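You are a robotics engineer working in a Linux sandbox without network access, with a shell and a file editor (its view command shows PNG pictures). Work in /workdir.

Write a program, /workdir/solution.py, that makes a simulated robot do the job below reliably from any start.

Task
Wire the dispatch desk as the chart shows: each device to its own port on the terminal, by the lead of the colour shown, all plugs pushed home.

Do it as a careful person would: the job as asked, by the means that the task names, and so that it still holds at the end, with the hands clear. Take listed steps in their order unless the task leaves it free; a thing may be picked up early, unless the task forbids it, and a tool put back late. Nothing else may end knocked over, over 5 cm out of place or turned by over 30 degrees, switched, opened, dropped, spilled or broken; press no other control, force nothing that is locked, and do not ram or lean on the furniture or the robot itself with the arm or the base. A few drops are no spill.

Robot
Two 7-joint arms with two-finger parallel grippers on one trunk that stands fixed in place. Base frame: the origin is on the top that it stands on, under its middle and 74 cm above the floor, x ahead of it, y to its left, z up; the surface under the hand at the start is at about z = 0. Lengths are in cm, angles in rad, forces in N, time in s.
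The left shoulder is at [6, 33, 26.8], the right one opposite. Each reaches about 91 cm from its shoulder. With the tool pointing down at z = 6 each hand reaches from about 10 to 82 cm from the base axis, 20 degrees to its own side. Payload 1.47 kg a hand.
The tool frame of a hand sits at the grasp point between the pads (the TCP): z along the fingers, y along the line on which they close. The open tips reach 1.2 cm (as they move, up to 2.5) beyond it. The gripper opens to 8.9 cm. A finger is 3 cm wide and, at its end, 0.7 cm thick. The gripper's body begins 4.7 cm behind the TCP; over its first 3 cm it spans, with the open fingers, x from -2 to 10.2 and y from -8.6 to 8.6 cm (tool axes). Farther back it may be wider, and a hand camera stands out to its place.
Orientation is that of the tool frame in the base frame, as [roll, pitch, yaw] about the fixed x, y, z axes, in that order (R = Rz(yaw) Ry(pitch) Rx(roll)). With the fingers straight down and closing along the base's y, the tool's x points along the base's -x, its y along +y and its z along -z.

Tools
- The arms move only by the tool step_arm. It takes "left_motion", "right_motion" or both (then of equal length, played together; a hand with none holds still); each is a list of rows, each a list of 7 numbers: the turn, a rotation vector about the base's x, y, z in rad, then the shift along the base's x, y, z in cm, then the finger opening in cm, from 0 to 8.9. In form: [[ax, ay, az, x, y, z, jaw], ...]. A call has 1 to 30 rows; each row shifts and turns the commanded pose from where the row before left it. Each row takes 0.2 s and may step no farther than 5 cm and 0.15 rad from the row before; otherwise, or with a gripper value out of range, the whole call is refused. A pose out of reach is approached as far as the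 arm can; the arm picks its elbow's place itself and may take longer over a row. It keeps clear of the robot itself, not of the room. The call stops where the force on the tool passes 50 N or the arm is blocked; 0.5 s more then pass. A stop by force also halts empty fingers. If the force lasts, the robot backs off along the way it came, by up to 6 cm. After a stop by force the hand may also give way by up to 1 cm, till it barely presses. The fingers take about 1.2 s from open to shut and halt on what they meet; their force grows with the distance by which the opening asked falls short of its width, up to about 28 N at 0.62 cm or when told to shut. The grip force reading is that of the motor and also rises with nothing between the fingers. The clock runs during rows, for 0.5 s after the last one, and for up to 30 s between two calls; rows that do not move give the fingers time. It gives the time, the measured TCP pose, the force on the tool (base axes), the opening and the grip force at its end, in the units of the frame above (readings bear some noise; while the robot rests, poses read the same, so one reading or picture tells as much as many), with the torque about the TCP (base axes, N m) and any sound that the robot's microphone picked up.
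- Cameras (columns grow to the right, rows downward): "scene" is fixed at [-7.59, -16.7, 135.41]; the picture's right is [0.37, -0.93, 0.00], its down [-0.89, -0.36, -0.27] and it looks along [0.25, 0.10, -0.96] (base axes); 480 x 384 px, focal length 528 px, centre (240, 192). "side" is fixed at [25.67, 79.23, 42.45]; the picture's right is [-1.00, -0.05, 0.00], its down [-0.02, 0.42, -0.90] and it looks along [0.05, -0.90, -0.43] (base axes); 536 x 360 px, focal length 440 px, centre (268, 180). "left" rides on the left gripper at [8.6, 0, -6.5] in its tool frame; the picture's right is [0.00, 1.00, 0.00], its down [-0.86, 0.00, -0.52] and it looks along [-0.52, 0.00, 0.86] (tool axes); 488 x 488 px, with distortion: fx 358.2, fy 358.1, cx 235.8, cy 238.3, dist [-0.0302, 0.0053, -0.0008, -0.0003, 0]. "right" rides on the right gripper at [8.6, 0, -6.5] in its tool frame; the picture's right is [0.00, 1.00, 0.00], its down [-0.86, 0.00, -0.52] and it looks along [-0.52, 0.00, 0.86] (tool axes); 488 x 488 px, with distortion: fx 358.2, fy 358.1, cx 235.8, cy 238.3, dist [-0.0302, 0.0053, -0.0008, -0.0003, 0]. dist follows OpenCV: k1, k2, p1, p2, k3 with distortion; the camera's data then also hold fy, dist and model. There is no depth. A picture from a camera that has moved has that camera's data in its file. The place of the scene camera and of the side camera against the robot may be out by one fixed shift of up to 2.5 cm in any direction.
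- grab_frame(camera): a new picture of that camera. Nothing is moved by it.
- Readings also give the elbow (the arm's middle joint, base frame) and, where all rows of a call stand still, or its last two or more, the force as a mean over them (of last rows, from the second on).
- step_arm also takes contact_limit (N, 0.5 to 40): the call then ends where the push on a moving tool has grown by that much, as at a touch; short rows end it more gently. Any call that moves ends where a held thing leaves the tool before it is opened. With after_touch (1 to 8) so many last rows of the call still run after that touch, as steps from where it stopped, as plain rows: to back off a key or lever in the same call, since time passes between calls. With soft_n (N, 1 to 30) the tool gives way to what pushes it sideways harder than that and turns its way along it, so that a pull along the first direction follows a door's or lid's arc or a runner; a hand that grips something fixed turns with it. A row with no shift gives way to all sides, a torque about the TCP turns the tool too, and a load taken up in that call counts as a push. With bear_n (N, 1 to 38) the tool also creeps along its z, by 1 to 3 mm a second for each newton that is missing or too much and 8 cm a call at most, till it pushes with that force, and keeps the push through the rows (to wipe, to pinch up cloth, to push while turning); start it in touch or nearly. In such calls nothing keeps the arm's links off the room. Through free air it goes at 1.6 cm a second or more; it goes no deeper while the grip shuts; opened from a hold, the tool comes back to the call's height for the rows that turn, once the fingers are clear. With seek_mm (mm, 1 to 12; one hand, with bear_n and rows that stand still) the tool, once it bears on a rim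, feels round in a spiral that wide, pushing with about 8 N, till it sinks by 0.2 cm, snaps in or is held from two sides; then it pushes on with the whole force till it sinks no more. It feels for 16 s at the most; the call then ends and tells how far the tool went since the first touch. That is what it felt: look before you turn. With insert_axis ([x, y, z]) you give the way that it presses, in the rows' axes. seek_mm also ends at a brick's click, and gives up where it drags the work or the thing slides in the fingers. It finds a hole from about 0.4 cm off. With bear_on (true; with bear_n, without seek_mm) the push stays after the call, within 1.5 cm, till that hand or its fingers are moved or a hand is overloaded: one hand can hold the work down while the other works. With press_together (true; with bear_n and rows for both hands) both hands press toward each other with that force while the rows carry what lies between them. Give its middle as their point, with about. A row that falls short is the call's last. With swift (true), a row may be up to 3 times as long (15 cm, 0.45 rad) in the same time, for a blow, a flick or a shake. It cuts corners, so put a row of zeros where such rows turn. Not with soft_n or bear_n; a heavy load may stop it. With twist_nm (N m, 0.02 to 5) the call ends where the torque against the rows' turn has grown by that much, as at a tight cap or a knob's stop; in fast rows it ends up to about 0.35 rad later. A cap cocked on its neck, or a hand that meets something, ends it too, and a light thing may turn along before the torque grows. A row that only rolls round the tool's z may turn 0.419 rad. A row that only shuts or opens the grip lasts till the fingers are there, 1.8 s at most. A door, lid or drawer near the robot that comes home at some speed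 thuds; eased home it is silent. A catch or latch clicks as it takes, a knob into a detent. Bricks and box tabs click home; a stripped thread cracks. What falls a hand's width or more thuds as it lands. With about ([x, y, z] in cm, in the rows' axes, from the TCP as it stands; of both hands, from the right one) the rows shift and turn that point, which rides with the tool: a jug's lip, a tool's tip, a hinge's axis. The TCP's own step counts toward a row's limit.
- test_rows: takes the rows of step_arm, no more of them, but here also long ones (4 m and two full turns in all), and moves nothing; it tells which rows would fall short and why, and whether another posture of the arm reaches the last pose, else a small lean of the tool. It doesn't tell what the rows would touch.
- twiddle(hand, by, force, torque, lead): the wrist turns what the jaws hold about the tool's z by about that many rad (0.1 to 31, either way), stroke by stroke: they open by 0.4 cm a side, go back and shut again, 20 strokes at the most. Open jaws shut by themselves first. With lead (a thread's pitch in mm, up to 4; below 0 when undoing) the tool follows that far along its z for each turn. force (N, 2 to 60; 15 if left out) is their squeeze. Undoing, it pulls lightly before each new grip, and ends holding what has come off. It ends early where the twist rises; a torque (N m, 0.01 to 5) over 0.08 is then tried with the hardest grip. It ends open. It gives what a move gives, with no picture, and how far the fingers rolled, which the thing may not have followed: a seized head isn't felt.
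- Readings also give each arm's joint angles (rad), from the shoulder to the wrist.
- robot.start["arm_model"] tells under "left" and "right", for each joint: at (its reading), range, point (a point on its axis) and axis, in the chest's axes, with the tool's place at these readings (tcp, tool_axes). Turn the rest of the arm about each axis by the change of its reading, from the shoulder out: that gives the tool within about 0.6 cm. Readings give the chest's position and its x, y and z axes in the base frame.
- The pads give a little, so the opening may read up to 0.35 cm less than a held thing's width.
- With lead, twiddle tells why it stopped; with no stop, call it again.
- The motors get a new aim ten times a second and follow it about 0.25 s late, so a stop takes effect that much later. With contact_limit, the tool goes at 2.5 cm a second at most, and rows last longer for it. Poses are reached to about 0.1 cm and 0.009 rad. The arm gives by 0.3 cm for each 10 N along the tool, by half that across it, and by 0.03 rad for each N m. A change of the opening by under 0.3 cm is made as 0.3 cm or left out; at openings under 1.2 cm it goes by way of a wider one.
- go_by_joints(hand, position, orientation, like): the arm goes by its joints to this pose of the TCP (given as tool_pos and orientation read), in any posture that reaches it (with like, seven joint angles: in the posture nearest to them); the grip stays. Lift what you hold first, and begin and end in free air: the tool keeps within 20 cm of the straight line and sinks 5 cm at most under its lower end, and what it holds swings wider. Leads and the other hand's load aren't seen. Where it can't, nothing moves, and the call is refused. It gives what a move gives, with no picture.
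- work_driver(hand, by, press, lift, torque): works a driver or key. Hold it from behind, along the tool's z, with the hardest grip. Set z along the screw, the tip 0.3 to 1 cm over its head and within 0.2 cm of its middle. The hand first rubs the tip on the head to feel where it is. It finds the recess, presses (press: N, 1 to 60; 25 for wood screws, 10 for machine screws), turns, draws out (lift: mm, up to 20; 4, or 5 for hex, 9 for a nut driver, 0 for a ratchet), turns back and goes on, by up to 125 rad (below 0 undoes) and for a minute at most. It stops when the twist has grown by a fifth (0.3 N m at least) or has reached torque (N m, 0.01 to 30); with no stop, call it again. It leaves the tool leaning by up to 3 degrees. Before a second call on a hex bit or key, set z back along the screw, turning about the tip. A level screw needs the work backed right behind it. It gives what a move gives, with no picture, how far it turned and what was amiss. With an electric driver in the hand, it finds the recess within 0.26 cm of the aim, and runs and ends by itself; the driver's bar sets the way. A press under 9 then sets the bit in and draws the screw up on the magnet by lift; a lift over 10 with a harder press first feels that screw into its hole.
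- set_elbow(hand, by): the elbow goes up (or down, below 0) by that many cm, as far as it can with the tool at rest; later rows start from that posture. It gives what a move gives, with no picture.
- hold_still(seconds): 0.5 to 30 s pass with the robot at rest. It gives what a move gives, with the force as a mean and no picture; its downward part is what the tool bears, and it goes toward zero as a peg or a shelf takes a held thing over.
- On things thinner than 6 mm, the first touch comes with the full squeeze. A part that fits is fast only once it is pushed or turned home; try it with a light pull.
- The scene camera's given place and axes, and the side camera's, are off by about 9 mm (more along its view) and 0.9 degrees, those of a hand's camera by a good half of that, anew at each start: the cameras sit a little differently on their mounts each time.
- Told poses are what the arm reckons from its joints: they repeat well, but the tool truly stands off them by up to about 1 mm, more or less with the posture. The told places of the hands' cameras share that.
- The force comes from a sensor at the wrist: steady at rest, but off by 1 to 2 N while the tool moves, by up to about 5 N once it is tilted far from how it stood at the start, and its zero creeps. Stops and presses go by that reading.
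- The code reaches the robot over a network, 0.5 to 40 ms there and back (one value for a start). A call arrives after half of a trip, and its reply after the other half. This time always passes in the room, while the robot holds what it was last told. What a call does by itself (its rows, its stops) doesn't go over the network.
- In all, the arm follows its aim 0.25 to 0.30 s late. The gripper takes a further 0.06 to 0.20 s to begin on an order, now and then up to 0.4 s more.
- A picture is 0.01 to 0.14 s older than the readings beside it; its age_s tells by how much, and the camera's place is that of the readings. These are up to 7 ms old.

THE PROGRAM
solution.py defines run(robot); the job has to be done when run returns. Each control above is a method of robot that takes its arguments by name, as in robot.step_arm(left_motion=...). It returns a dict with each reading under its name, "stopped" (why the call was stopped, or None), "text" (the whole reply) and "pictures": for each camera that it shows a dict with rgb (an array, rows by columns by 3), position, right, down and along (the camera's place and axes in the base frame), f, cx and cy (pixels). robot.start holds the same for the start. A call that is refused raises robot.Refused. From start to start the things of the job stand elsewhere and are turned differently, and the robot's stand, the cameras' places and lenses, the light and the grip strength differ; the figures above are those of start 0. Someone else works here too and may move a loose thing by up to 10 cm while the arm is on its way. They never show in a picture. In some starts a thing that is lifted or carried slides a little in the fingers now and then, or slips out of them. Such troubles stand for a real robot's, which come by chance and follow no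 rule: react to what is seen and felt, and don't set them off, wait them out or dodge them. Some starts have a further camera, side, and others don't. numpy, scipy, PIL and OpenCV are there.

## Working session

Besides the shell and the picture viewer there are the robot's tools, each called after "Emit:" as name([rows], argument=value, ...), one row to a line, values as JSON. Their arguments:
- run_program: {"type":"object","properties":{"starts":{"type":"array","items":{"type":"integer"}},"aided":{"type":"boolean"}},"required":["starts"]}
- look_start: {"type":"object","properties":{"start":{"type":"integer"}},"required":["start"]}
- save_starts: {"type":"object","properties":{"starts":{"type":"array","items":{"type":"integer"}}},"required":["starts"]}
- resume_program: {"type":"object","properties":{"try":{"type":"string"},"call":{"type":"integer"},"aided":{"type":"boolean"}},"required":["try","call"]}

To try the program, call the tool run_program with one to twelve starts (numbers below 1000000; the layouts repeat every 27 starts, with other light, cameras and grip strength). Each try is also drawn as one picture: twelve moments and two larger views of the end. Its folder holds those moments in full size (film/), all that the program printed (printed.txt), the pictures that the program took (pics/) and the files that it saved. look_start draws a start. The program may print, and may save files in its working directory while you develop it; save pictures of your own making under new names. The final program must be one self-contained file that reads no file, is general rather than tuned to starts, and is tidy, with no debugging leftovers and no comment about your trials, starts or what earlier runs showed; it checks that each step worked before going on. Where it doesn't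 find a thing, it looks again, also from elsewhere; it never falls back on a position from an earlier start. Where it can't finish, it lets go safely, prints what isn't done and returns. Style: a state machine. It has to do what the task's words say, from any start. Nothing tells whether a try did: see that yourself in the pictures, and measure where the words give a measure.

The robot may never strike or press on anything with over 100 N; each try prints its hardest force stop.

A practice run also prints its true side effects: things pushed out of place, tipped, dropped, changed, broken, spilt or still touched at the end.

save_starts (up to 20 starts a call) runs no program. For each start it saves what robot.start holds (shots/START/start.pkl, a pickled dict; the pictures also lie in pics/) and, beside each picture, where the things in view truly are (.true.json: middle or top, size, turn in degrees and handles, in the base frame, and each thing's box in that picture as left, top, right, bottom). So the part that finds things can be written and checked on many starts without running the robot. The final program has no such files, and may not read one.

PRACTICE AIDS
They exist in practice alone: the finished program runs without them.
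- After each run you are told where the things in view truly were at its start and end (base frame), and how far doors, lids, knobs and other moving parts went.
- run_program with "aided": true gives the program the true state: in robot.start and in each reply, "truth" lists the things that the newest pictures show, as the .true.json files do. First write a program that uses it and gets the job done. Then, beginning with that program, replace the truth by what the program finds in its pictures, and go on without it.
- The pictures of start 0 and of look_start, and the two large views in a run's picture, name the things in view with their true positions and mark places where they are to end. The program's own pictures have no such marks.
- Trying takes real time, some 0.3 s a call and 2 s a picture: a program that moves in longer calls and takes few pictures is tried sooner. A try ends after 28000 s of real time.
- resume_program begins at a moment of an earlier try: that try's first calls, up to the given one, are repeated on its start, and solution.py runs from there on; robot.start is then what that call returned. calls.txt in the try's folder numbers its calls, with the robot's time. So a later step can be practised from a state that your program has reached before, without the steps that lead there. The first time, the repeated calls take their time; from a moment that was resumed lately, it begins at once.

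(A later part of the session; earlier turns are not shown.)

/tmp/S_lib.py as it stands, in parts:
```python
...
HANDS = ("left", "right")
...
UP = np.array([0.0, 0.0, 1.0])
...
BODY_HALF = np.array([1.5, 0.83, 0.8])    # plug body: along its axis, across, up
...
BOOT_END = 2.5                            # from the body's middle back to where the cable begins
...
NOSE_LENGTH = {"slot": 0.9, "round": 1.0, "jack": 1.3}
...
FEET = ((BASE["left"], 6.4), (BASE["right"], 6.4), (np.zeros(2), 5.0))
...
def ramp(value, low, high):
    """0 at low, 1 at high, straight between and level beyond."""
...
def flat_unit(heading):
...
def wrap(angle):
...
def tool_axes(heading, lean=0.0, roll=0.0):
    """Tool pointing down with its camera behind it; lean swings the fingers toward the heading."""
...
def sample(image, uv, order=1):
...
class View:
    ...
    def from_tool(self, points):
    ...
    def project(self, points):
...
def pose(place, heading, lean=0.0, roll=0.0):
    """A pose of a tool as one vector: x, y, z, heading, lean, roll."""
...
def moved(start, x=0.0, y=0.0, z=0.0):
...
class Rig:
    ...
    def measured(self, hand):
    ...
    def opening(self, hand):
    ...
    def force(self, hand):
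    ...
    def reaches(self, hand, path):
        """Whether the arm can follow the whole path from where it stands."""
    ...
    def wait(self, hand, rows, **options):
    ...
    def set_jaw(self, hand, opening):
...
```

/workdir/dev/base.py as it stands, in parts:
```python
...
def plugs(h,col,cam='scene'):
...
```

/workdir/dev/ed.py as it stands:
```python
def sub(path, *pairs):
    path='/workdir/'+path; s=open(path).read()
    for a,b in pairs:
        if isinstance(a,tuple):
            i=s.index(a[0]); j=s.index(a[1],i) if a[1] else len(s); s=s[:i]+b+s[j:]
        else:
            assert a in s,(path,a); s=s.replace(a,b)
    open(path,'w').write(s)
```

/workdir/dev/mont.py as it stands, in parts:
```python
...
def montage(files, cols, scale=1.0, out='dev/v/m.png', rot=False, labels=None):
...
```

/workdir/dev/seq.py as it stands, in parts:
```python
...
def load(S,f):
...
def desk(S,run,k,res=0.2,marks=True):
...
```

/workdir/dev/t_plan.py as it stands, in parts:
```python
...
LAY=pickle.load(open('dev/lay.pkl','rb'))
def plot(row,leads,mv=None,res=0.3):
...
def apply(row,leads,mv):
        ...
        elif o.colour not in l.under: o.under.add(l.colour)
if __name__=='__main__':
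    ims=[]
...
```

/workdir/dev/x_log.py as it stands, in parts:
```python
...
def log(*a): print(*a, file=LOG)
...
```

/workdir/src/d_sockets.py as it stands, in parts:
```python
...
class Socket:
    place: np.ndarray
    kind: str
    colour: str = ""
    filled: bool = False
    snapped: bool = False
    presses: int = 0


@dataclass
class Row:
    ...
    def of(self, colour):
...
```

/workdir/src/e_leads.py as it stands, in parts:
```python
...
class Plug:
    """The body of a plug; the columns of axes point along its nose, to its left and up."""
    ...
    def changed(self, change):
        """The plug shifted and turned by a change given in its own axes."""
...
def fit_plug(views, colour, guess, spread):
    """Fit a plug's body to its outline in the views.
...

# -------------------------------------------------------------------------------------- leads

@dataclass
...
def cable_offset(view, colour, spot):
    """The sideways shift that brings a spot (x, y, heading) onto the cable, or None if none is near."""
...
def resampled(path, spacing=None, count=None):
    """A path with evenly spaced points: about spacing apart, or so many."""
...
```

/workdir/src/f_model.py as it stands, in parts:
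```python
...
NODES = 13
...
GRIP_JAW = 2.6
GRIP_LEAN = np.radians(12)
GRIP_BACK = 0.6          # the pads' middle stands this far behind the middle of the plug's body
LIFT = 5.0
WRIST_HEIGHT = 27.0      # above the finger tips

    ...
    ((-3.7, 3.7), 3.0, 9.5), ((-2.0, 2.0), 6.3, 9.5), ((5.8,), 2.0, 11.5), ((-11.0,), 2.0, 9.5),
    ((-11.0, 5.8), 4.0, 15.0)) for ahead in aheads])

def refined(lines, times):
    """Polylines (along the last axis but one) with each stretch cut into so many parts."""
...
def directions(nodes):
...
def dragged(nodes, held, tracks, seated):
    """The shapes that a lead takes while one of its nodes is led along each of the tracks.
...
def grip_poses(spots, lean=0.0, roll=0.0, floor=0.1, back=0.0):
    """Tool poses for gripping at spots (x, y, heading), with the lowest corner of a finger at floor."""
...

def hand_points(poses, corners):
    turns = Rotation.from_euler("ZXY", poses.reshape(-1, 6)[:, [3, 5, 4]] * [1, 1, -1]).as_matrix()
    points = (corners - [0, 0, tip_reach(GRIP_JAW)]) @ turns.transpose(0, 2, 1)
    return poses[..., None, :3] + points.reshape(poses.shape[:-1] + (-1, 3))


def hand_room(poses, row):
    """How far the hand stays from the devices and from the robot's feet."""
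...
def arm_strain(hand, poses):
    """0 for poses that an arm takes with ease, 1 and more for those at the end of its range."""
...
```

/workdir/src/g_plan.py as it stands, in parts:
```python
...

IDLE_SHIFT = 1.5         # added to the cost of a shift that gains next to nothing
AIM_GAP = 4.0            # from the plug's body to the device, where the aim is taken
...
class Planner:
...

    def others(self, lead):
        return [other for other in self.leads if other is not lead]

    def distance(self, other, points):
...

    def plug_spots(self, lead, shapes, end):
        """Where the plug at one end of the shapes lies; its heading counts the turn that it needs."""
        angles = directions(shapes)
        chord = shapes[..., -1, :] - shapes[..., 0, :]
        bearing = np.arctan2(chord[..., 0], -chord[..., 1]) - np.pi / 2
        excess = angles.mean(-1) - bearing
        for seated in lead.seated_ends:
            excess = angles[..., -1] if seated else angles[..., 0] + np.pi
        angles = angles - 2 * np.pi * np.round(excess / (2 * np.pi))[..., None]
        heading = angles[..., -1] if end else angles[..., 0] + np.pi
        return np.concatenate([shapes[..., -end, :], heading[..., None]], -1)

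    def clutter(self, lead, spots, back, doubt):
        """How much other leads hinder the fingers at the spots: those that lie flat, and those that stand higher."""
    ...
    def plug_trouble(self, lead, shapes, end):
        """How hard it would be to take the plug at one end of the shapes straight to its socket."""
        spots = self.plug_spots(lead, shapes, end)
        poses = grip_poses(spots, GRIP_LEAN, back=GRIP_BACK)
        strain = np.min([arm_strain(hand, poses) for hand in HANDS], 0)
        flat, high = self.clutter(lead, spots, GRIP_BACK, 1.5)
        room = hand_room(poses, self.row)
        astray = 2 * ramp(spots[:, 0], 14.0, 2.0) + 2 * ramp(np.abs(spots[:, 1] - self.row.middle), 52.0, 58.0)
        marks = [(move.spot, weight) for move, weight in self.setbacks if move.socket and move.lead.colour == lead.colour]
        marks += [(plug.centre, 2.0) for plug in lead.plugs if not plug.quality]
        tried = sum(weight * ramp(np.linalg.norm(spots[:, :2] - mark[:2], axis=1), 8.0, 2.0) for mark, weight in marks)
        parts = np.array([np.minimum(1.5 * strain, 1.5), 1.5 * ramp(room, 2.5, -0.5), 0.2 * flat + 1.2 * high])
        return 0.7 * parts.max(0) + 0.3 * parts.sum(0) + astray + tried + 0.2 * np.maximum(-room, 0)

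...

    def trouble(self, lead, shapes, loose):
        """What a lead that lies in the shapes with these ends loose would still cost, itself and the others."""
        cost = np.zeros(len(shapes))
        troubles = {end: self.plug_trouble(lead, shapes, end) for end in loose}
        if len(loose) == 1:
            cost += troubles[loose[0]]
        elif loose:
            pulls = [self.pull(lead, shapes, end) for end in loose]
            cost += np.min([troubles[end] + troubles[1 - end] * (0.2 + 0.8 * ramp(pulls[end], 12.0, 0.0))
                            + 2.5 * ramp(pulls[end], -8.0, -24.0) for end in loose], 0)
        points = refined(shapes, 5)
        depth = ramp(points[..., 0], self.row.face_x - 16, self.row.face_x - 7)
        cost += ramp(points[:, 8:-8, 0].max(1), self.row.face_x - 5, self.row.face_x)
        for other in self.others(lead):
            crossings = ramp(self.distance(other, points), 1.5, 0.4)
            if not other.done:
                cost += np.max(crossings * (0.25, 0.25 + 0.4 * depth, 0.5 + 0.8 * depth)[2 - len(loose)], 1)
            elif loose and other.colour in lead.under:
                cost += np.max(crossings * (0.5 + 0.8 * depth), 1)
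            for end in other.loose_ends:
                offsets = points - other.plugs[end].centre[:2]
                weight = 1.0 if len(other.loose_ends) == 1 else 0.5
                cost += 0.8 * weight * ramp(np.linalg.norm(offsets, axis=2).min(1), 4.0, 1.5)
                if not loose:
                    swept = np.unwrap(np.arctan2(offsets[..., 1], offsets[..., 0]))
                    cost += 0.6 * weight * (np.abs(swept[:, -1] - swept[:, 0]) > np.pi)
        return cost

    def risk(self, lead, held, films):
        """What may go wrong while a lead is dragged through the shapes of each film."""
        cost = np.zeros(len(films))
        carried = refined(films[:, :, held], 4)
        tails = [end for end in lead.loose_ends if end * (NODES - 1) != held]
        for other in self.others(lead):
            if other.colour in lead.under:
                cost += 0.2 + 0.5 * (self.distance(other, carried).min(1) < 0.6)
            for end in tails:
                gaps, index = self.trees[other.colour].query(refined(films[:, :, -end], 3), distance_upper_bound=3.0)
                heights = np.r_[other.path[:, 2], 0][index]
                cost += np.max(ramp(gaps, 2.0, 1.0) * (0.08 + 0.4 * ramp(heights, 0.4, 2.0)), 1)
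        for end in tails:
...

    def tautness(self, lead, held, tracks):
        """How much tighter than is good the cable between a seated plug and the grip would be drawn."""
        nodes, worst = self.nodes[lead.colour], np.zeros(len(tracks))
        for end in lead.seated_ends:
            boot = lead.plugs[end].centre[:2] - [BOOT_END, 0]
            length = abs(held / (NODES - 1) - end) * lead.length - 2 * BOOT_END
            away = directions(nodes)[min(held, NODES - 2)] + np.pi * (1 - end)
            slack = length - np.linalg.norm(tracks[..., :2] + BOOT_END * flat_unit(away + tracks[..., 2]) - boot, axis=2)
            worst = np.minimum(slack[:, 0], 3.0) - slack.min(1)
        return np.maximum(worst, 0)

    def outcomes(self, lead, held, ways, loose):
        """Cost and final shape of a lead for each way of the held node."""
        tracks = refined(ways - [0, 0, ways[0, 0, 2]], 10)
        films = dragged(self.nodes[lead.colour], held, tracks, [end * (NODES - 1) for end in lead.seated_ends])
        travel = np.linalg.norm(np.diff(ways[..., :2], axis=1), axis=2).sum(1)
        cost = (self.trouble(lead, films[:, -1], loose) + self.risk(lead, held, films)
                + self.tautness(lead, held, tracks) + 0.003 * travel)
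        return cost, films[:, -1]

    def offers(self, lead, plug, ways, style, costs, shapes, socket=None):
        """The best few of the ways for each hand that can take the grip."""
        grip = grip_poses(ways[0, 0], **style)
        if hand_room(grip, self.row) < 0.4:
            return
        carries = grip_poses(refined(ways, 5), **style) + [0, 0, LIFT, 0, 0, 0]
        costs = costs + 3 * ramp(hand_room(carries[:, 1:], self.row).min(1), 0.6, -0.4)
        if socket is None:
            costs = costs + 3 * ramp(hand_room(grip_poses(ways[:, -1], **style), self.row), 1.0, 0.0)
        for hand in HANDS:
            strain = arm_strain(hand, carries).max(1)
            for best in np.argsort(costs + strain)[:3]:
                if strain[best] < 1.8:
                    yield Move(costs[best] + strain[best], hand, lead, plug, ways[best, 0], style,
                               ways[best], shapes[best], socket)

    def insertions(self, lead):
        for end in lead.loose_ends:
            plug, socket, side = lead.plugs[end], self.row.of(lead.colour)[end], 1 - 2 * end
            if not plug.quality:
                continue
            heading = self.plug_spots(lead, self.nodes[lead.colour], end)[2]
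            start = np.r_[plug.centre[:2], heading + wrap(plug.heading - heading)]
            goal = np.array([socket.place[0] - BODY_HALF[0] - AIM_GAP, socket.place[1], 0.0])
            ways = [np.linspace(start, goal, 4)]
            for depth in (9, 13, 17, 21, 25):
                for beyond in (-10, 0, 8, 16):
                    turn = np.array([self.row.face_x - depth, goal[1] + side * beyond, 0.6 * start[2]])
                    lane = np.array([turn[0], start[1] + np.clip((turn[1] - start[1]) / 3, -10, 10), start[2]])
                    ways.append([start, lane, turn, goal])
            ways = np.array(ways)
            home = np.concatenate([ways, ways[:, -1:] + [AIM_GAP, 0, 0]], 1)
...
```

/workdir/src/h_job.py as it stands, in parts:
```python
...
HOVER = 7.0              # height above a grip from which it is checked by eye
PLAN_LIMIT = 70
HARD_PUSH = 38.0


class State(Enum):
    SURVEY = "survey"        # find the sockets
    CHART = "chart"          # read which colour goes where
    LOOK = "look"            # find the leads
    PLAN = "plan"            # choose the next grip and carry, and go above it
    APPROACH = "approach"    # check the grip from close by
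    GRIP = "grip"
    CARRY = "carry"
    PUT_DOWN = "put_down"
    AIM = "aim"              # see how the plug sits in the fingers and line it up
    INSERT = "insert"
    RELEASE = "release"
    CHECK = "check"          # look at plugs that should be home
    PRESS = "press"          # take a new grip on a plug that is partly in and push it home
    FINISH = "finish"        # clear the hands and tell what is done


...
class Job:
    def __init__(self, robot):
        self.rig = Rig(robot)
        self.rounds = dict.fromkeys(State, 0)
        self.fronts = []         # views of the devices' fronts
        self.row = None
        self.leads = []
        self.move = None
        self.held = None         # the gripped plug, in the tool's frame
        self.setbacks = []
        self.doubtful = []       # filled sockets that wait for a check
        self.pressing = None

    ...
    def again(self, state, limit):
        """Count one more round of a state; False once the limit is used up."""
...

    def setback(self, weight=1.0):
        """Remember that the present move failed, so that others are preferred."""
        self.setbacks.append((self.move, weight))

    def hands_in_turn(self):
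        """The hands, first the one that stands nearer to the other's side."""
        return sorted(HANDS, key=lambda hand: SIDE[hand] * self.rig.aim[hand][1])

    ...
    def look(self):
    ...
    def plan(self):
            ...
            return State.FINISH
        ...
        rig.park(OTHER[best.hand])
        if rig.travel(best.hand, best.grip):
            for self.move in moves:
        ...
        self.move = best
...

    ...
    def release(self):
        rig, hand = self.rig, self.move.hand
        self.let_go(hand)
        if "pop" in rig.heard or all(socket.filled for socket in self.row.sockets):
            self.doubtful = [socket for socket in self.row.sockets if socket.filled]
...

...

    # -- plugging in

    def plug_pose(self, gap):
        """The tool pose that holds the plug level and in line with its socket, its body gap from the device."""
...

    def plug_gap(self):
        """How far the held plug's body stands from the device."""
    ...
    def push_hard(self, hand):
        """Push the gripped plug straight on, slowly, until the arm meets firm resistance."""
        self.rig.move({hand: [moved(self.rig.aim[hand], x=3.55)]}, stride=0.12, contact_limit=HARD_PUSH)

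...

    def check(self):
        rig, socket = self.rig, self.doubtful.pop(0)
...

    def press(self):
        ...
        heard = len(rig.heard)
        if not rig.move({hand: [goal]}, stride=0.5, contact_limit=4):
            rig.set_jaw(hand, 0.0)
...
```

```bash
cd /workdir && cp -r src dev/src_014 && python3 - <<'E'
import sys; sys.path.insert(0,'dev')
from ed import sub
sub('src/d_sockets.py',("    presses: int = 0\n","""    presses: int = 0
    misses: int = 0          # how often its plug would not go in since it was last turned over
    turn: int = 1            # the way in which to roll its plug next
"""))
sub('src/e_leads.py',("# -------------------------------------------------------------------------------------- leads\n",'''def fit_gripped_plug(view, colour, guess):
    """Fit a plug that sits between the fingers, where it can only slide and tilt.

    In the hand's shade a white plug is as grey as what lies behind it, so it is fitted to the
    three edges that run across it, whichever side of them is brighter.
    """
    if colour != "white":
        return fit_plug([view], colour, guess, (0.3, 0.02, 0.25, 0.01, 0.08, 0.02))
    shade = np.log(cv2.GaussianBlur(view.rgb.astype(np.float32), (0, 0), 0.7) + 10)
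    coarse, fine = np.linspace(-3, 3, 19), np.linspace(-3, 3, 49)
    trials = np.stack(np.meshgrid(coarse, 0, fine, 0, coarse, 0), -1).reshape(-1, 6)
    changes = trials * [0.3, 0, 0.25, 0, 0.09, 0]
    turns = Rotation.from_rotvec(changes[:, 3:]).as_matrix()
    contrasts = []
    for along, up in ((1.39, 0.78), (-1.44, 0.74), (-1.43, -0.75)):
        edge = np.array([(along, sign * aside, up) for sign in (1, -1) for aside in (0.43, 0.5, 0.58, 0.65)])
        uv = view.project(guess.centre + (changes[:, None, :3] + edge @ turns.transpose(0, 2, 1)) @ guess.axes.T)
        step = np.linalg.norm([np.mean(sample(channel, uv + [0, 1.5]) - sample(channel, uv - [0, 1.5]), 1)
                               for channel in cv2.split(shade)], axis=0)
        contrasts.append(step / (step + 0.08))
    best = np.argmax(np.sum(contrasts, 0) - 0.15 * np.log1p(trials ** 2 / 2).sum(1))
    plug = guess.changed(changes[best] - [0, 0, 0.08, 0, 0, 0])
    plug.quality = np.mean(contrasts, 0)[best]
    return plug


# -------------------------------------------------------------------------------------- leads
'''))
sub('src/f_model.py',
("LIFT = 5.0\n","LIFT = 5.0               # clears the seated plugs\n"),
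("((-11.0, 5.8), 4.0, 15.0))","((-11.0, 5.8), 4.0, 15.0), ((-5.0, 5.0), 5.0, 22.0))"),
("def hand_points(",'''def turning_poses(spots, way):
    """Poses for rolling over plugs that lie at spots: the grip just behind the body, and the end of the roll."""
    return [grip_poses(spots, roll=way * np.radians(roll), floor=floor, back=BOOT_END + 1.2)
            for roll, floor in ((-16, 0.0), (52, -0.2))]


def hand_points('''))
sub('src/g_plan.py',
(("IDLE_SHIFT = 1.5","    def others(self"),'''SHIFT_COST = 0.7
IDLE_SHIFT = 1.5         # added to the cost of a shift that gains next to nothing
AIM_GAP = 4.0            # from the plug's body to the device, where the aim is taken
COVER = ((0.25, 0.0), (0.4, 1.2), (0.7, 2.0))   # a lead with 0, 1, 2 ends seated on a loose one: anywhere, by the devices


@dataclass
class Move:
    """One grip and carry: into a socket, or to a better place on the desk."""
    cost: float
    hand: str
    lead: Lead
    plug: Plug               # None for a grip on the cable
    spot: np.ndarray         # x, y and the hand's heading at the grip
    style: dict              # the arguments of grip_poses
    way: np.ndarray          # the spots through which the grip is carried
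    lift: float
    shape: np.ndarray        # how the lead is expected to lie afterwards
    socket: Socket = None    # the socket to plug into
    turn_for: Socket = None  # the socket for which the plug is rolled over where it is put down

    @property
    def grip(self):
        return grip_poses(self.spot, **self.style)

    @property
    def carry(self):
        return [moved(step, z=self.lift) for step in grip_poses(np.vstack([self.spot, self.way[1:]]), **self.style)]

    @property
    def poses(self):
        """All that the arm has to reach."""
        ending = moved(self.carry[-1], x=AIM_GAP, z=-LIFT / 2) if self.socket else moved(self.carry[-1], z=-self.lift)
        turning = turning_poses(self.way[-1], self.turn_for.turn) if self.turn_for else []
        return [self.grip, *self.carry, ending, *turning]

    def grips_like(self, other):
        return self.hand == other.hand and np.abs(self.grip[3:] - other.grip[3:]).max() < 0.15


@dataclass
class Setback:
    """A move that has been tried, and how much it speaks against the same grip or the same carry."""
    move: Move
    weight: float
    at_grip: bool

    def against(self, move):
        tried = self.move
        if move.lead.colour != tried.lead.colour:
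            return 0.0
        weary = 0.12 * (move.socket is None and tried.socket is None)
        if np.linalg.norm(move.spot[:2] - tried.spot[:2]) > 2.5:
            return weary
        if self.at_grip:
            return weary + self.weight * (2.0 if move.grips_like(tried) else 1.2)
        if move.socket is not tried.socket:
            return weary
        same_way = np.linalg.norm((move.way - tried.way)[:, :2], axis=1).max() < 4.0
        return weary + self.weight * (1.0 + 0.5 * same_way + 0.5 * move.grips_like(tried))


class Planner:
    """Weighs the next moves. Costs count roughly the further moves that they are likely to cause."""

    def __init__(self, row, leads, setbacks):
        self.row = row
        self.setbacks = setbacks
        self.leads = leads
        self.nodes = {lead.colour: resampled(lead.path[:, :2], count=NODES) for lead in leads}
        self.trees = {lead.colour: cKDTree(lead.path[:, :2]) for lead in leads}

    def moves(self):
        moves = []
        for lead in self.leads:
            if lead.done:
                continue
            options = list(self.shifts(lead))
            for end in lead.loose_ends:
                if lead.plugs[end].quality:
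                    fits = self.row.of(lead.colour)[end].misses < 2
                    options += self.insertions(lead, end) if fits else self.turnings(lead, end)
            before = self.trouble(lead, self.nodes[lead.colour][None], lead.loose_ends)[0]
            for move in options:
                move.cost += sum(setback.against(move) for setback in self.setbacks) - before
                if move.socket is None and move.turn_for is None and move.cost > -0.15:
                    move.cost += IDLE_SHIFT
            moves += options
        return sorted(moves, key=lambda move: move.cost)

'''),
(("        marks = [(move.spot, weight)","        parts = np.array("),""),
("+ astray + tried + 0.2","+ astray + 0.2"),
(("    def trouble(self","    def tautness("),'''    def trouble(self, lead, shapes, loose):
        """What a lead that lies in the shapes with these ends loose would still cost, itself and the others."""
        points = refined(shapes, 5)
        depth = ramp(points[..., 0], self.row.face_x - 16, self.row.face_x - 7)
        cost = ramp(points[:, 8:-8, 0].max(1), self.row.face_x - 5, self.row.face_x)
        troubles = {end: self.plug_trouble(lead, shapes, end) for end in loose}
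        if len(loose) == 1:
            cost += 0.5 + troubles[loose[0]] + 0.4 * depth[:, -loose[0]]
        elif loose:
            pulls = [self.pull(lead, shapes, end) for end in loose]
            cost += np.min([troubles[end] + troubles[1 - end] * (0.2 + 0.8 * ramp(pulls[end], 12.0, 0.0))
                            + 2.5 * ramp(pulls[end], -8.0, -24.0) for end in loose], 0)
            cost += 1.2 * depth.mean(1) + 0.4 * depth.max(1)
        for other in self.others(lead):
            crossings = ramp(self.distance(other, points), 1.5, 0.4)
            beneath = other.colour in lead.under
            anywhere, deep = COVER[len(other.seated_ends) if beneath else 2 - len(loose)]
            if loose if beneath else other.loose_ends:
                cost += np.max(crossings * (anywhere + deep * depth), 1)
            for end in other.loose_ends:
                offsets = points - other.plugs[end].centre[:2]
                weight = (1.0 if other.seated_ends else 0.5) * (2 - len(loose) / 2)
                cost += 0.8 * weight * ramp(np.linalg.norm(offsets, axis=2).min(1), 4.0, 1.5)
                if not loose:
                    swept = np.unwrap(np.arctan2(offsets[..., 1], offsets[..., 0]))
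                    cost += 0.4 * weight * (np.abs(swept[:, -1] - swept[:, 0]) > np.pi)
        return cost

    def relief(self, lead, shapes):
        """What is gained by shifting plugs away from places where they are hidden or could not be taken."""
        gain = np.zeros(len(shapes))
        for end in lead.loose_ends:
            place = lead.plugs[end].centre[:2]
            failed = sum(setback.weight for setback in self.setbacks if setback.move.lead.colour == lead.colour
                         and np.linalg.norm(setback.move.spot[:2] - place) < 2.5)
            failed += 2.0 * (not lead.plugs[end].quality)
            gain += min(failed, 2.5) * ramp(np.linalg.norm(shapes[:, -end] - place, axis=1), 2.0, 8.0)
        return gain

    def risk(self, lead, held, films, lifts):
        """What may go wrong while a lead is lifted and dragged through the shapes of each film."""
        cost = np.zeros(len(films))
        carried = refined(films[:, :, held], 4)
        tails = [end for end in lead.loose_ends if end * (NODES - 1) != held]
        for other in self.others(lead):
            if other.colour in lead.under:
                covered = lead.path[self.distance(other, lead.path[:, :2]) < 0.5, :2]
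                nearest = np.linalg.norm(covered - films[0, 0, held], axis=1).min(initial=20.0)
                cost += 0.2 + ramp(lifts, 1.5, LIFT) * ramp(nearest, 14.0, 6.0) * (0.5 if other.done else 1.0)
                cost += (1.2 if other.seated_ends else 0.5) * (self.distance(other, carried).min(1) < 0.6)
            for end in tails:
                gaps, heights = self.nearest(other, refined(films[:, :, -end], 3))
                cost += np.max(ramp(gaps, 2.0, 1.0) * (0.08 + 0.4 * ramp(heights, 0.4, 2.0)), 1)
        for end in tails:
            trail = films[:, :, -end]
            cost += ramp(trail[..., 0].max(1) - np.maximum(trail[:, 0, 0], self.row.face_x - 4), 0.0, 4.0)
            for foot, radius in FEET:
                cost += 0.5 * ramp(np.linalg.norm(trail[:, 1:] - foot, axis=2).min(1), radius + 2, radius - 1)
        return cost

'''),
("    def plug_spots(self",'''    def nearest(self, other, points):
        """How far another lead is from the points, and how high it runs there if it is within a finger's sweep."""
        gaps, index = self.trees[other.colour].query(points, distance_upper_bound=3.5)
        return gaps, np.r_[other.path[:, 2], 0][index]

    def plug_spots(self'''),
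(("    def outcomes(self",None),'''    def outcomes(self, lead, held, ways, loose):
        """Cost, lift and final shape of a lead for each way of the held node."""
        tracks = refined(ways - [0, 0, ways[0, 0, 2]], 10)
        films = dragged(self.nodes[lead.colour], held, tracks, [end * (NODES - 1) for end in lead.seated_ends])
        lifts = np.full(len(ways), 2.0 if loose == lead.loose_ends else LIFT)
        for other in self.others(lead):
            lifts = np.maximum(lifts, self.nearest(other, tracks[..., :2])[1].max(1) + 1.4)
        travel = np.linalg.norm(np.diff(ways[..., :2], axis=1), axis=2).sum(1)
        costs = (self.trouble(lead, films[:, -1], loose) + self.risk(lead, held, films, lifts)
                 + self.tautness(lead, held, tracks) + 0.003 * travel)
        return costs, lifts, films[:, -1]

    def offers(self, lead, plug, ways, style, costs, lifts, shapes, socket=None, turn_for=None):
        """The best few of the ways for each hand that can take the grip."""
        room = hand_room(grip_poses(ways[0, 0], **style), self.row)
        if room < 0.15:
            return
        carries = grip_poses(refined(ways, 5), **style) + lifts[:, None, None] * np.eye(6)[2]
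        costs = costs + ramp(room, 0.6, 0.15) + 3 * ramp(hand_room(carries[:, 1:], self.row).min(1), 0.6, -0.4)
        if socket is None:
            endings = [grip_poses(ways[:, -1], **style), *(turning_poses(ways[:, -1], turn_for.turn) if turn_for else [])]
            carries = np.concatenate([carries, np.stack(endings, 1)], 1)
            costs = costs + 5 * ramp(hand_room(np.stack(endings, 1), self.row).min(1), 1.0, 0.0)
        for hand in HANDS:
            strain = arm_strain(hand, carries).max(1)
            for best in np.argsort(costs + strain)[:3]:
                if strain[best] < 1.8:
                    yield Move(costs[best] + strain[best], hand, lead, plug, ways[best, 0], style,
                               ways[best], lifts[best], shapes[best], socket, turn_for)

    def plug_grip(self, lead, end):
        """The grip from behind that a plug needs for its socket: spot, style and what other leads make it cost."""
        plug = lead.plugs[end]
        heading = self.plug_spots(lead, self.nodes[lead.colour], end)[2]
        spot = np.r_[plug.centre[:2], heading + wrap(plug.heading - heading)]
        flat, high = (part[0] for part in self.clutter(lead, spot[None], GRIP_BACK, 0.0))
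        floor = max(plug.centre[2] - BODY_HALF[2], 0.45 if flat > 0.2 else 0.1)
        return spot, dict(lean=GRIP_LEAN, floor=floor, back=GRIP_BACK), 0.15 * flat + 2 * high

    def insertions(self, lead, end):
        socket, side = self.row.of(lead.colour)[end], 1 - 2 * end
        start, style, hindrance = self.plug_grip(lead, end)
        goal = np.array([socket.place[0] - BODY_HALF[0] - AIM_GAP, socket.place[1], 0.0])
        ways = [np.linspace(start, goal, 4)]
        for depth in (9, 13, 17, 21, 25):
            for beyond in (-10, 0, 8, 16):
                turn = np.array([self.row.face_x - depth, goal[1] + side * beyond, 0.6 * start[2]])
                lane = np.array([turn[0], start[1] + np.clip((turn[1] - start[1]) / 3, -10, 10), start[2]])
                ways.append([start, lane, turn, goal])
        ways = np.array(ways)
        home = np.concatenate([ways, ways[:, -1:] + [AIM_GAP, 0, 0]], 1)
        costs, *rest = self.outcomes(lead, end * (NODES - 1), home, [e for e in lead.loose_ends if e != end])
        if not lead.seated_ends:
            costs += 4 * ramp(self.pull(lead, self.nodes[lead.colour], end), -8.0, -24.0) - 0.6
        return self.offers(lead, lead.plugs[end], ways, style, costs + hindrance - 0.5, *rest, socket=socket)

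    def turnings(self, lead, end):
        start, style, hindrance = self.plug_grip(lead, end)
        goals = np.array([start, *([self.row.face_x - depth, start[1] + aside, heading] for depth in (10, 14, 18, 22)
                                   for aside in (-16, -8, 0, 8, 16) for heading in np.radians((-70, -35, 0, 35, 70)))])
        ways = np.stack([np.tile(start, (len(goals), 1)), goals], 1)
        costs, *rest = self.outcomes(lead, end * (NODES - 1), ways, lead.loose_ends)
        costs += hindrance - 1.0 + sum(self.clutter(lead, goals, back, 1.5)[0] for back in (0.0, BOOT_END + 1.2))
        return self.offers(lead, lead.plugs[end], ways, style, costs, *rest, turn_for=self.row.of(lead.colour)[end])

    def shifts(self, lead):
        nodes = self.nodes[lead.colour]
        ring = flat_unit(np.radians(np.arange(0, 360, 30)))
        steps = np.array([[*(far * way), turn] for far, turn in ((5, 0), (10, -0.5), (10, 0.5), (17, 0)) for way in ring])
        for held in (0, 2, 3, 4, 5, 6, 7, 8, 9, 10, 12):
            end = {0: 0, NODES - 1: 1}.get(held)
            plug = None if end is None else lead.plugs[end]
            if any(abs(held - end * (NODES - 1)) < 5 for end in lead.seated_ends) or (plug and not plug.quality):
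                continue
            if plug:
                start = np.r_[plug.centre[:2], plug.heading]
            else:
                start = np.r_[nodes[held], directions(nodes)[held - 1:held + 1].mean()]
            ways = np.stack([np.tile(start, (len(steps), 1)), start + steps], 1)
            costs, lifts, shapes = self.outcomes(lead, held, ways, lead.loose_ends)
            flat, high = (part[0] for part in self.clutter(lead, start[None], 0.0, 0.0))
            costs += SHIFT_COST - self.relief(lead, shapes) + 2 * high + (0.15 * flat if plug else 0.1 + 2 * flat)
            for end in lead.loose_ends:
                inward = (nodes[held] - nodes[-end]) / max(np.linalg.norm(nodes[held] - nodes[-end]), 1.0)
                costs += 0.05 * np.maximum(-steps[:, :2] @ inward, 0)
            for heading in wrap(start[2]) + np.pi * np.array([-1, 0, 1]):
                for roll in np.radians((0, -16, 16, -22, 22, -28, 28) if plug else (0,)):
                    floor = 0.08 if not plug else 0.45 if flat > 0.2 and not roll else 0.1
                    yield from self.offers(lead, plug, ways + [0, 0, heading - start[2]], dict(roll=roll, floor=floor),
                                           costs + 1.5 * roll ** 2, lifts, shapes)
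'''))
sub('src/h_job.py',
("HARD_PUSH = 38.0\n","HARD_PUSH = 38.0\nEDGE_WIDTH = 1.635       # a gripped plug that reads less lies on its narrow side\n"),
('''    PUT_DOWN = "put_down"\n''','''    PUT_DOWN = "put_down"\n    TURN = "turn"            # roll over a plug that lies the wrong way up for its socket\n'''),
(("    def setback(self","    def hands_in_turn"),'''    def setback(self, weight, at_grip=False):
        """Remember that the present move failed, so that others are preferred."""
        self.setbacks.append(Setback(self.move, weight, at_grip))

'''),
(("        if rig.travel(best.hand, best.grip):","    # -- plugging in"),'''        arrived = rig.travel(best.hand, best.grip)
        for self.move in moves if arrived else []:
            if (self.move.cost < best.cost + 1 and self.move.hand == best.hand
                    and np.allclose(self.move.grip, best.grip) and rig.reaches(best.hand, self.move.poses)):
                return State.APPROACH
        self.move = best
        self.setback(1.0, at_grip=not arrived)
        return State.PLAN

    # -- taking and carrying

    def approach(self):
        rig, move = self.rig, self.move
        rig.jaw[move.hand] = GRIP_JAW
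        if rig.move({move.hand: [moved(move.grip, z=HOVER)] * 2}):
            self.setback(1.0, at_grip=True)
            return State.LOOK
        view = rig.look(move.hand)
        if move.plug:
            self.held = fit_plug([view], move.lead.colour, move.plug, (0.35, 0.35, 0.1, 0.02, 0.06, 0.08))
            shift = np.r_[(self.held.centre - move.plug.centre)[:2], wrap(self.held.heading - move.plug.heading)]
            there = self.held.quality > 0.45 and np.linalg.norm(shift[:2]) < 1.0
        else:
            shift = cable_offset(view, move.lead.colour, move.spot)
            there = shift is not None
        if not there:
            self.setback(0.6, at_grip=True)
            return State.LOOK
        move.spot = move.spot + shift
        return State.GRIP

    def take(self, hand, grip, allowed):
        """Come down to a grip and shut the fingers, unless the hand is held up by more than is allowed."""
        rig = self.rig
        rig.move({hand: [moved(grip, z=2.5), grip]}, stride=0.5, contact_limit=4)
        short = rig.measured(hand)[2] - grip[2]
        if short > allowed:
            return False
        # The lower finger of a rolled hand rises as it shuts, so the hand can go deeper.
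        settle = -0.9 * abs(np.sin(grip[5])) if short < 0.25 and grip[5] else 0.12 * (short > 0.15)
        if settle:
            rig.move({hand: [moved(rig.aim[hand], z=settle)]})
        rig.set_jaw(hand, 0.0)
        rig.wait(hand, 2)
        self.taken = rig.measured(hand)
        return True

    def grip(self):
        move = self.move
        if not (self.take(move.hand, move.grip, 0.6 if move.plug else 0.2) and self.holding()):
            self.setback(0.8, at_grip=True)
            return State.RELEASE
        if move.plug:
            axes = tool_axes(*self.taken[3:])
            self.held = Plug((self.held.centre - self.taken[:3]) @ axes, axes.T @ self.held.axes)
        return State.CARRY

    def holding(self):
        width = self.rig.opening(self.move.hand)
        return 1.45 < width < (2.25 if self.move.style.get("roll") else 1.85) if self.move.plug else 0.12 < width < 0.6

    def carry(self):
        rig, move, hand = self.rig, self.move, self.move.hand
        stopped = rig.move({hand: move.carry}, stride=0.5, contact_limit=6)
        if not self.holding():
            self.setback(0.2)
            return State.RELEASE
        if stopped:
            self.setback(1.0)
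            move.turn_for = None
            pull = rig.force(hand)
            rig.move({hand: [moved(rig.aim[hand], *(1.5 * pull / max(np.linalg.norm(pull), 3.0)))]}, stride=0.5)
            return State.PUT_DOWN
        self.rounds[State.AIM] = 0
        if move.socket:
            return State.AIM
        self.setback(0.2)
        return State.PUT_DOWN

    def put_down(self):
        rig, move, hand = self.rig, self.move, self.move.hand
        now = rig.aim[hand]
        if move.socket and now[0] > self.row.face_x - 10 and abs(now[3]) < 0.8:
            side = 1 if move.socket is self.row.of(move.lead.colour)[0] else -1
            rest = pose([self.row.face_x - 12, now[1] - 3 * side, self.taken[2] + LIFT], 0.8 * side, self.taken[4])
            rig.move({hand: [moved(now, x=-2.0), rest]}, stride=0.5, contact_limit=6)
        low = pose([*rig.aim[hand][:2], self.taken[2] + 0.12], rig.aim[hand][3], *self.taken[4:])
        low = next((moved(low, x=-back) for back in range(9) if hand_room(moved(low, x=-back), self.row) > 0.4), low)
        rig.move({hand: [np.r_[low[:2], rig.aim[hand][2], low[3:]], low]}, stride=0.5, contact_limit=4)
        return State.TURN if move.turn_for else State.RELEASE

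    def turn(self):
        rig, move, hand, socket = self.rig, self.move, self.move.hand, self.move.turn_for
        now = rig.measured(hand)
        centre = now[:3] + tool_axes(*now[3:]) @ self.held.centre
        first, last = turning_poses(np.r_[centre[:2], now[3]], socket.turn)
        self.let_go(hand, 2.5)
        if self.take(hand, first, 0.4) and 0.12 < rig.opening(hand) < 1.1:
            middle = moved((first + last) / 2, z=0.3)
            rig.move({hand: [middle, last]}, stride=0.5, contact_limit=6)
            rig.set_jaw(hand, 1.5)
            rig.wait(hand, 2)
            away = moved(rig.aim[hand], *(-4.0 * tool_axes(*last[3:])[:, 2]))
            rig.move({hand: [away, pose(away[:3] + HOVER * UP, last[3])]}, stride=0.6)
            socket.misses = 0
        socket.turn *= -1
        return State.RELEASE

    def release(self):
        rig, hand = self.rig, self.move.hand
        self.let_go(hand)
        if "pop" in rig.heard or all(socket.filled for socket in self.row.sockets):
            self.doubtful = [socket for socket in self.row.sockets if socket.filled]
        rig.heard = ""
        return State.CHECK if self.doubtful else State.LOOK

    def let_go(self, hand, rise=HOVER):
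        self.rig.set_jaw(hand, GRIP_JAW - 0.2)
        self.rig.wait(hand, 1)
        self.rig.move({hand: [moved(self.rig.aim[hand], z=rise)]}, stride=1.2)

'''),
("        self.held = None         # the gripped plug, in the tool's frame\n","        self.taken = None        # the pose in which the fingers were shut\n        self.held = None         # the gripped plug, in the tool's frame\n"),
(('        self.rig.move({hand: [moved(self.rig.aim[hand], x=3.55)]}',"    def check(self)"),'''        rig = self.rig
        if not rig.move({hand: [moved(rig.aim[hand], x=3.55)]}, stride=0.12, contact_limit=HARD_PUSH):
            rig.move({hand: [rig.measured(hand)]})

    def aim(self):
        rig, move, hand = self.rig, self.move, self.move.hand
        stopped = rig.move({hand: [self.plug_pose(AIM_GAP)] * 2}, stride=0.5, contact_limit=6)
        if not self.holding():
            return State.RELEASE
        view = rig.look(hand)
        centre = self.held.centre * [1, 0, 1]
        guess = Plug(view.from_tool(centre), view.tool_axes @ tool_axes(0.0, self.plug_pose(0.0)[4]).T)
        seen = fit_gripped_plug(view, move.lead.colour, guess)
        self.held = Plug((seen.centre - view.tool_place) @ view.tool_axes * [1, 0, 1], view.tool_axes.T @ seen.axes)
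        if stopped or seen.quality < 0.35 or not np.radians(1) < self.plug_pose(0.0)[4] < np.radians(30):
            self.setback(0.3)
            return State.PUT_DOWN
        return State.INSERT

    def insert(self):
        rig, socket, hand = self.rig, self.move.socket, self.move.hand
        nose, heard = NOSE_LENGTH[socket.kind], len(rig.heard)
        on_edge = socket.kind != "round" and rig.opening(hand) < EDGE_WIDTH
        rig.move({hand: [self.plug_pose(AIM_GAP - 1.0), self.plug_pose(nose + 0.35)]}, stride=0.5, contact_limit=6)
        if self.plug_gap() < nose + 0.8:
            rig.wait(hand, 5, bear_n=25, seek_mm=5 + 2 * self.rounds[State.AIM], insert_axis=[1, 0, 0])
        entered = "it sank" in rig.heard[heard:] and self.holding() and self.plug_gap() < nose - 0.15
        if entered and "snap" not in rig.heard[heard:]:
            self.push_hard(hand)
        socket.snapped = "snap" in rig.heard[heard:]
        socket.filled = socket.snapped or (entered and self.plug_gap() < nose - 0.4)
        if socket.filled:
            if not socket.snapped:
                self.doubtful.append(socket)
            return State.RELEASE
        if not self.holding():
            self.setback(0.3)
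            return State.RELEASE
        rig.move({hand: [moved(rig.aim[hand], x=-2.0)]}, stride=0.5)
        if not on_edge and self.again(State.AIM, 3):
            return State.AIM
        socket.misses += 2 if on_edge else socket.kind != "round"
        self.setback(0.3)
        return State.PUT_DOWN

'''),
(("        if not rig.move({hand: [goal]}, stride=0.5, contact_limit=4):","        self.let_go(hand)\n        socket.snapped"),'''        if self.take(hand, goal, 0.3):
            self.push_hard(hand)
'''))
E
cat dev/mk_lay.py; cat > dev/mk_lay.py <<'E'
import sys; sys.path.insert(0,'dev')
from seq import *
S=lib(); LAY=pickle.load(open('dev/lay.pkl','rb')); out={}
for i,(row,leads) in (LAY.items() if isinstance(LAY,dict) else enumerate(LAY)): out[i]=(row,leads)
for run in sorted(glob.glob('runs/01[4-9]_*')+glob.glob('runs/0[2-9]?_*')):
    k=int(run.split('start')[1])%27; fs=sorted(glob.glob(run+'/m0[12].pkl'))
    if k in out or not fs: continue
    d,row,leads=load(S,fs[0])
    if len(leads)<5 or any(l.seated_ends for l in leads): continue
    for l in leads:
        for p in l.plugs: p.quality=1.0
    out[k]=(row,leads)
pickle.dump(out,open('dev/lay.pkl','wb')); print(sorted(out))
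E
python3 dev/mk_lay.py
```

```text
import sys,time; sys.path.insert(0,'dev')
from data import *
S=lib(); out=[]
for i,r in enumerate(RUNS):
    so=S.locate_sockets(views(S,r,'front')); row=S.Row(so)
    ch=S.read_chart(views(S,r,'chart')[-1],row.face_x); S.assign_colours(*S.split_row(so),ch)
    dm=S.DeskMap(views(S,r,'top'),row)
    leads=[l for l in (dm.find_lead(c,row.of(c)) for c in S.COLOURS) if l]
    print(i,[(l.colour[0],round(l.length,1)) for l in leads])
    out.append((row,leads))
pickle.dump(out,open('dev/lay.pkl','wb'))
[0, 1, 2, 3, 4, 5, 6, 7, 8, 9, 10, 11, 12, 13, 14, 15, 16, 17]
```

```bash
cd /workdir && python3 - <<'E'
import sys; sys.path.insert(0,'dev')
from ed import sub
sub('dev/t_plan.py',(("if __name__",None),'''def buried(leads):
    n=''
    for l in leads:
        for o in leads:
            if l.loose_ends and o.seated_ends and o.colour in l.under:
                c=l.path[S.cKDTree(o.path[:,:2]).query(l.path[:,:2])[0]<0.5]
                if len(c): n+='*' if c[:,0].max()>28 else '.'
    return n
if __name__=='__main__':
    ims=[]; tot=bur=0
    for i in map(int,sys.argv[1:]):
        row,leads=LAY[i]; out=[]; t=time.time(); sb=[]
        for k in range(24):
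            ms=S.Planner(row,leads,sb).moves()
            if not ms: break
            m=ms[0]; ims.append(plot(row,leads,m)); apply(row,leads,m); b=buried(leads); tot+=1; bur+=b.count('*')
            if not m.socket: sb.append(S.Setback(m,0.2,False))
            out.append(f"{m.lead.colour[0]}{'I' if m.socket else 'p' if m.plug else 'c'}{abs(round(np.degrees(m.style.get('roll',0)))) or ''}{'(%.1f)'%m.cost if m.cost>0.3 else ''}{b}")
        ims.append(plot(row,leads)); print(i,' '.join(out),'%.0fs'%(time.time()-t),flush=True)
    print('moves',tot,'buried',bur)
    montage(ims[:40],4,1.0,'dev/v/m.png',labels=range(99))
'''))
E
export OMP_NUM_THREADS=1 OPENBLAS_NUM_THREADS=1; (python3 dev/t_plan.py 0 1 2 3 4 5 6 7 8 > /tmp/a.txt 2>&1 &  python3 dev/t_plan.py 9 10 11 12 13 14 15 16 17 > /tmp/b.txt 2>&1; wait); cat /tmp/a.txt /tmp/b.txt
```

```text
0 wc bp28 bI wI yI. rp28. bI. yI(0.3)* wI rI rI gI gI 24s
1 rp22 bI wI gp bI. yp rI. rI. gI. wI gI yI yI 26s
2 rp28 bI bI. gI.. gI. wI. wI. rI rI yI yI 21s
3 wp28 bc bI(0.5).. rI(0.5).. bp. rI.. bI. gI. wp gI wI(0.8) wc wI yI yI 29s
4 wI rp wI yI rI(0.5)* rI* gI(0.5)* yc* bp(2.0)* bc bc gI yI bI bI 25s
5 gc rp16 rp bI.. wI.. wI.. yI. yI. gI.. gI.. bI. rI rI 27s
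6 bc wI rI.. rI. wI bI. bI yI yI 13s
7 bI bI. gI. gI.. yc wp16 rI(0.6) wI. rI wI yI(0.9) yI 21s
8 gc bp22 wp16 bc rI. bI(1.4)... rI.. bI. gI(0.4) gI yI(0.9). yI wI(1.6) wI 34s
moves 115 buried 6
9 bp16 wI rp16 wI rI. yp22. rI. bI bI yI yI gI gI 24s
10 bI wp16 bI. gI. gI. wI. wI. yI yI rI rI 19s
11 wp16 bp28 bI* rc. rI bc rI bI gI gI yI(0.4) yI wI(0.7) wI 29s
12 bI wp bI. gI. gI. rp. wI. wI. yI yI rI rI 21s
13 wc bI. yp. wI. wI. rp. gI.. rI.. bI. rI gI yI yI 27s
14 bI. rc. rI wI yI. bc. bI(0.9). rI. wI yI gI gI 23s
15 yp16 bI wp16 bI. yp gI. gI rI(0.5). rI. wI(1.2). wp16. wI yI(1.0) yI 28s
16 rp16 gp16 wp28 wc bc yc rI(1.1).* yc* bI.. rI.. yI(1.3)... yI. bI(0.4). wc wI wI gI gI 40s
17 wp gp16 rp16 bI... bp. rI. rc. gI.. gI(0.4).. rI.. wI. wI. bI yI(0.4) yI 38s
moves 122 buried 3
```

```bash
cd /workdir && python3 dev/t_plan.py 4
```

```text
4 wI rp wI yI rI(0.5)* rI* gI(0.5)* yc* bp(2.0)* bc bc gI yI bI bI 25s
moves 15 buried 5
```

View /workdir/dev/v/m.png

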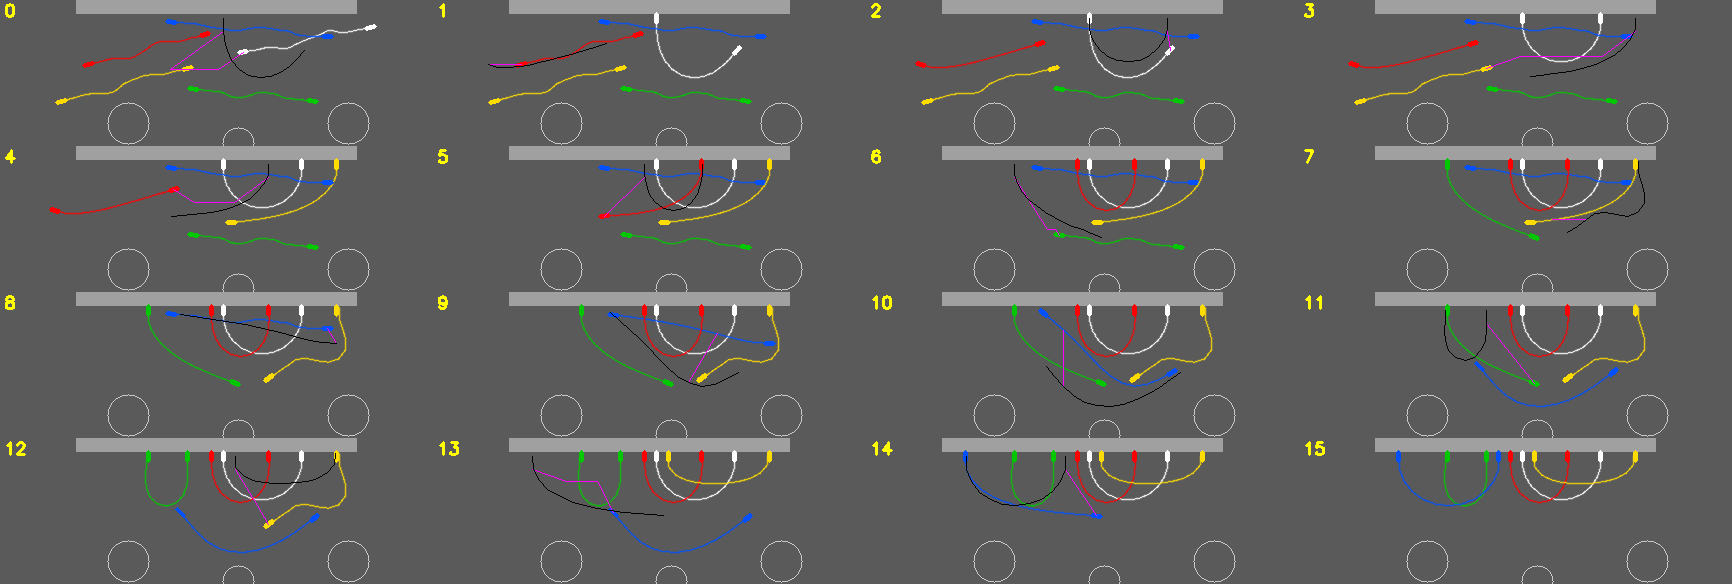

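```bash
cd /workdir && python3 - <<'E'
import sys; sys.path.insert(0,'dev')
from ed import sub
sub('src/g_plan.py',
(("COVER = (","\n\n\n@dataclass\nclass Move"),"BURIAL = 2.6             # the cost of a seated lead that lies on a loose one close to the devices"),
(("            beneath = other.colour","            for end in other.loose_ends:"),'''            beneath = other.colour in lead.under
            seated = bool(other.seated_ends) if beneath else len(loose) < 2
            cover = np.max(crossings * (0.55 + BURIAL * depth if seated else 0.25), 1)
            if loose if beneath else other.loose_ends:
                cost += np.maximum(cover, BURIAL * self.in_the_way(other, lead) * (seated and not beneath))
'''),
("        depth = ramp(points[..., 0], self.row.face_x - 16, self.row.face_x - 7)\n","        depth = self.depth(points)\n"),
("    def trouble(self",'''    def depth(self, points):
        """1 for points close to the devices, where seated cables hang in the air, 0 for those well out."""
        return ramp(points[..., 0], self.row.face_x - 16, self.row.face_x - 7)

    def in_the_way(self, other, lead):
        """How deep another lead lies in the place that a lead will take once both its plugs are in."""
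        left, right = (socket.place[1] for socket in self.row.of(lead.colour))
        points = other.path[other.path[:, 2] < 0.9]
        return self.depth(points[(points[:, 1] < left + 1) & (points[:, 1] > right - 1)]).max(initial=0.0)

    def trouble(self'''))
E
cat > dev/mock.sh <<'E'
export OMP_NUM_THREADS=1 OPENBLAS_NUM_THREADS=1; cd /workdir; (python3 dev/t_plan.py 0 1 2 3 4 5 6 7 8 > /tmp/a.txt 2>&1 &  python3 dev/t_plan.py 9 10 11 12 13 14 15 16 17 > /tmp/b.txt 2>&1; wait); cat /tmp/a.txt /tmp/b.txt
E
bash dev/mock.sh
```

```text
0 wc bp28 rp28(1.6) yp16 bI(0.7) bI wI wI rI rI gI gI yI yI 29s
1 rp22 bI wp gp28 bI. yp rI(0.4) rI. gc gI gI wI wI yI yI 32s
2 rp28 bI. bI. wI. wI. rI rI gI gI yI yI 18s
3 wp28 bc bI(1.2).. bI. rp. gI. wI(0.8). wI. rI. rI gI yI yI 25s
4 wI rp wI bp bc yI(0.5). yI rI. rI gI gI bI(0.9) bI 23s
5 gc rp16 rp bI(0.9).. bI.. wI.. wI.. rI. rI. yI yI gI gI 25s
6 bc wI rp wI rI. rI bI bI yI yI 16s
7 bI bI. gI. gI.. yc wp16 wI(0.7) wI rI rI yI(0.9) yI 19s
8 gc bp22 wp16 bc rp28(1.4) bI(1.2).. bI. gI(1.5).. gI.. yI(0.7).. yI.. rI rI wI(1.6) wI 33s
moves 116 buried 0
9 bp16 wI rp16 wI yp22 rI. rI. bI. bI. yI yI gI gI 24s
10 bI wp16 bI. gI. gI. wI. wI. rI. rp. rI. yI yI 23s
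11 wp16 bp28 bp gp rI(0.8). bp rI.. bI.. bI. gI gI wI(0.7) wI yI(0.4) yI 32s
12 bI wp bI. gI. gI. rp. wI. wI. yI yI rI rI 20s
13 wc bc yp rI bI(0.4). rI(0.4) wI wI bI gI gI yI yI 25s
14 rp22 bI. bI. rI rI wI wI gI gI yI yI 18s
15 yp16 wp16 bI bI. yp gI. gI wI(0.6) wc wI rI rI yI(0.7) yI 27s
16 rp16 gp16 wp28 wc bc yc rp(1.9) rp22(1.9) yc(1.9) bp(2.2) gI(2.0).. gI.. wc. rI(1.5). rI.. bp wI wI yI(0.4) bI bI yI 51s
17 wp gp16 rp16 bp(1.6) gp(1.5) rc(1.5) bI(1.6)... bI.. rI.. rI.. gc. wI wI gI gI yI(0.5) yI 39s
moves 129 buried 0
```

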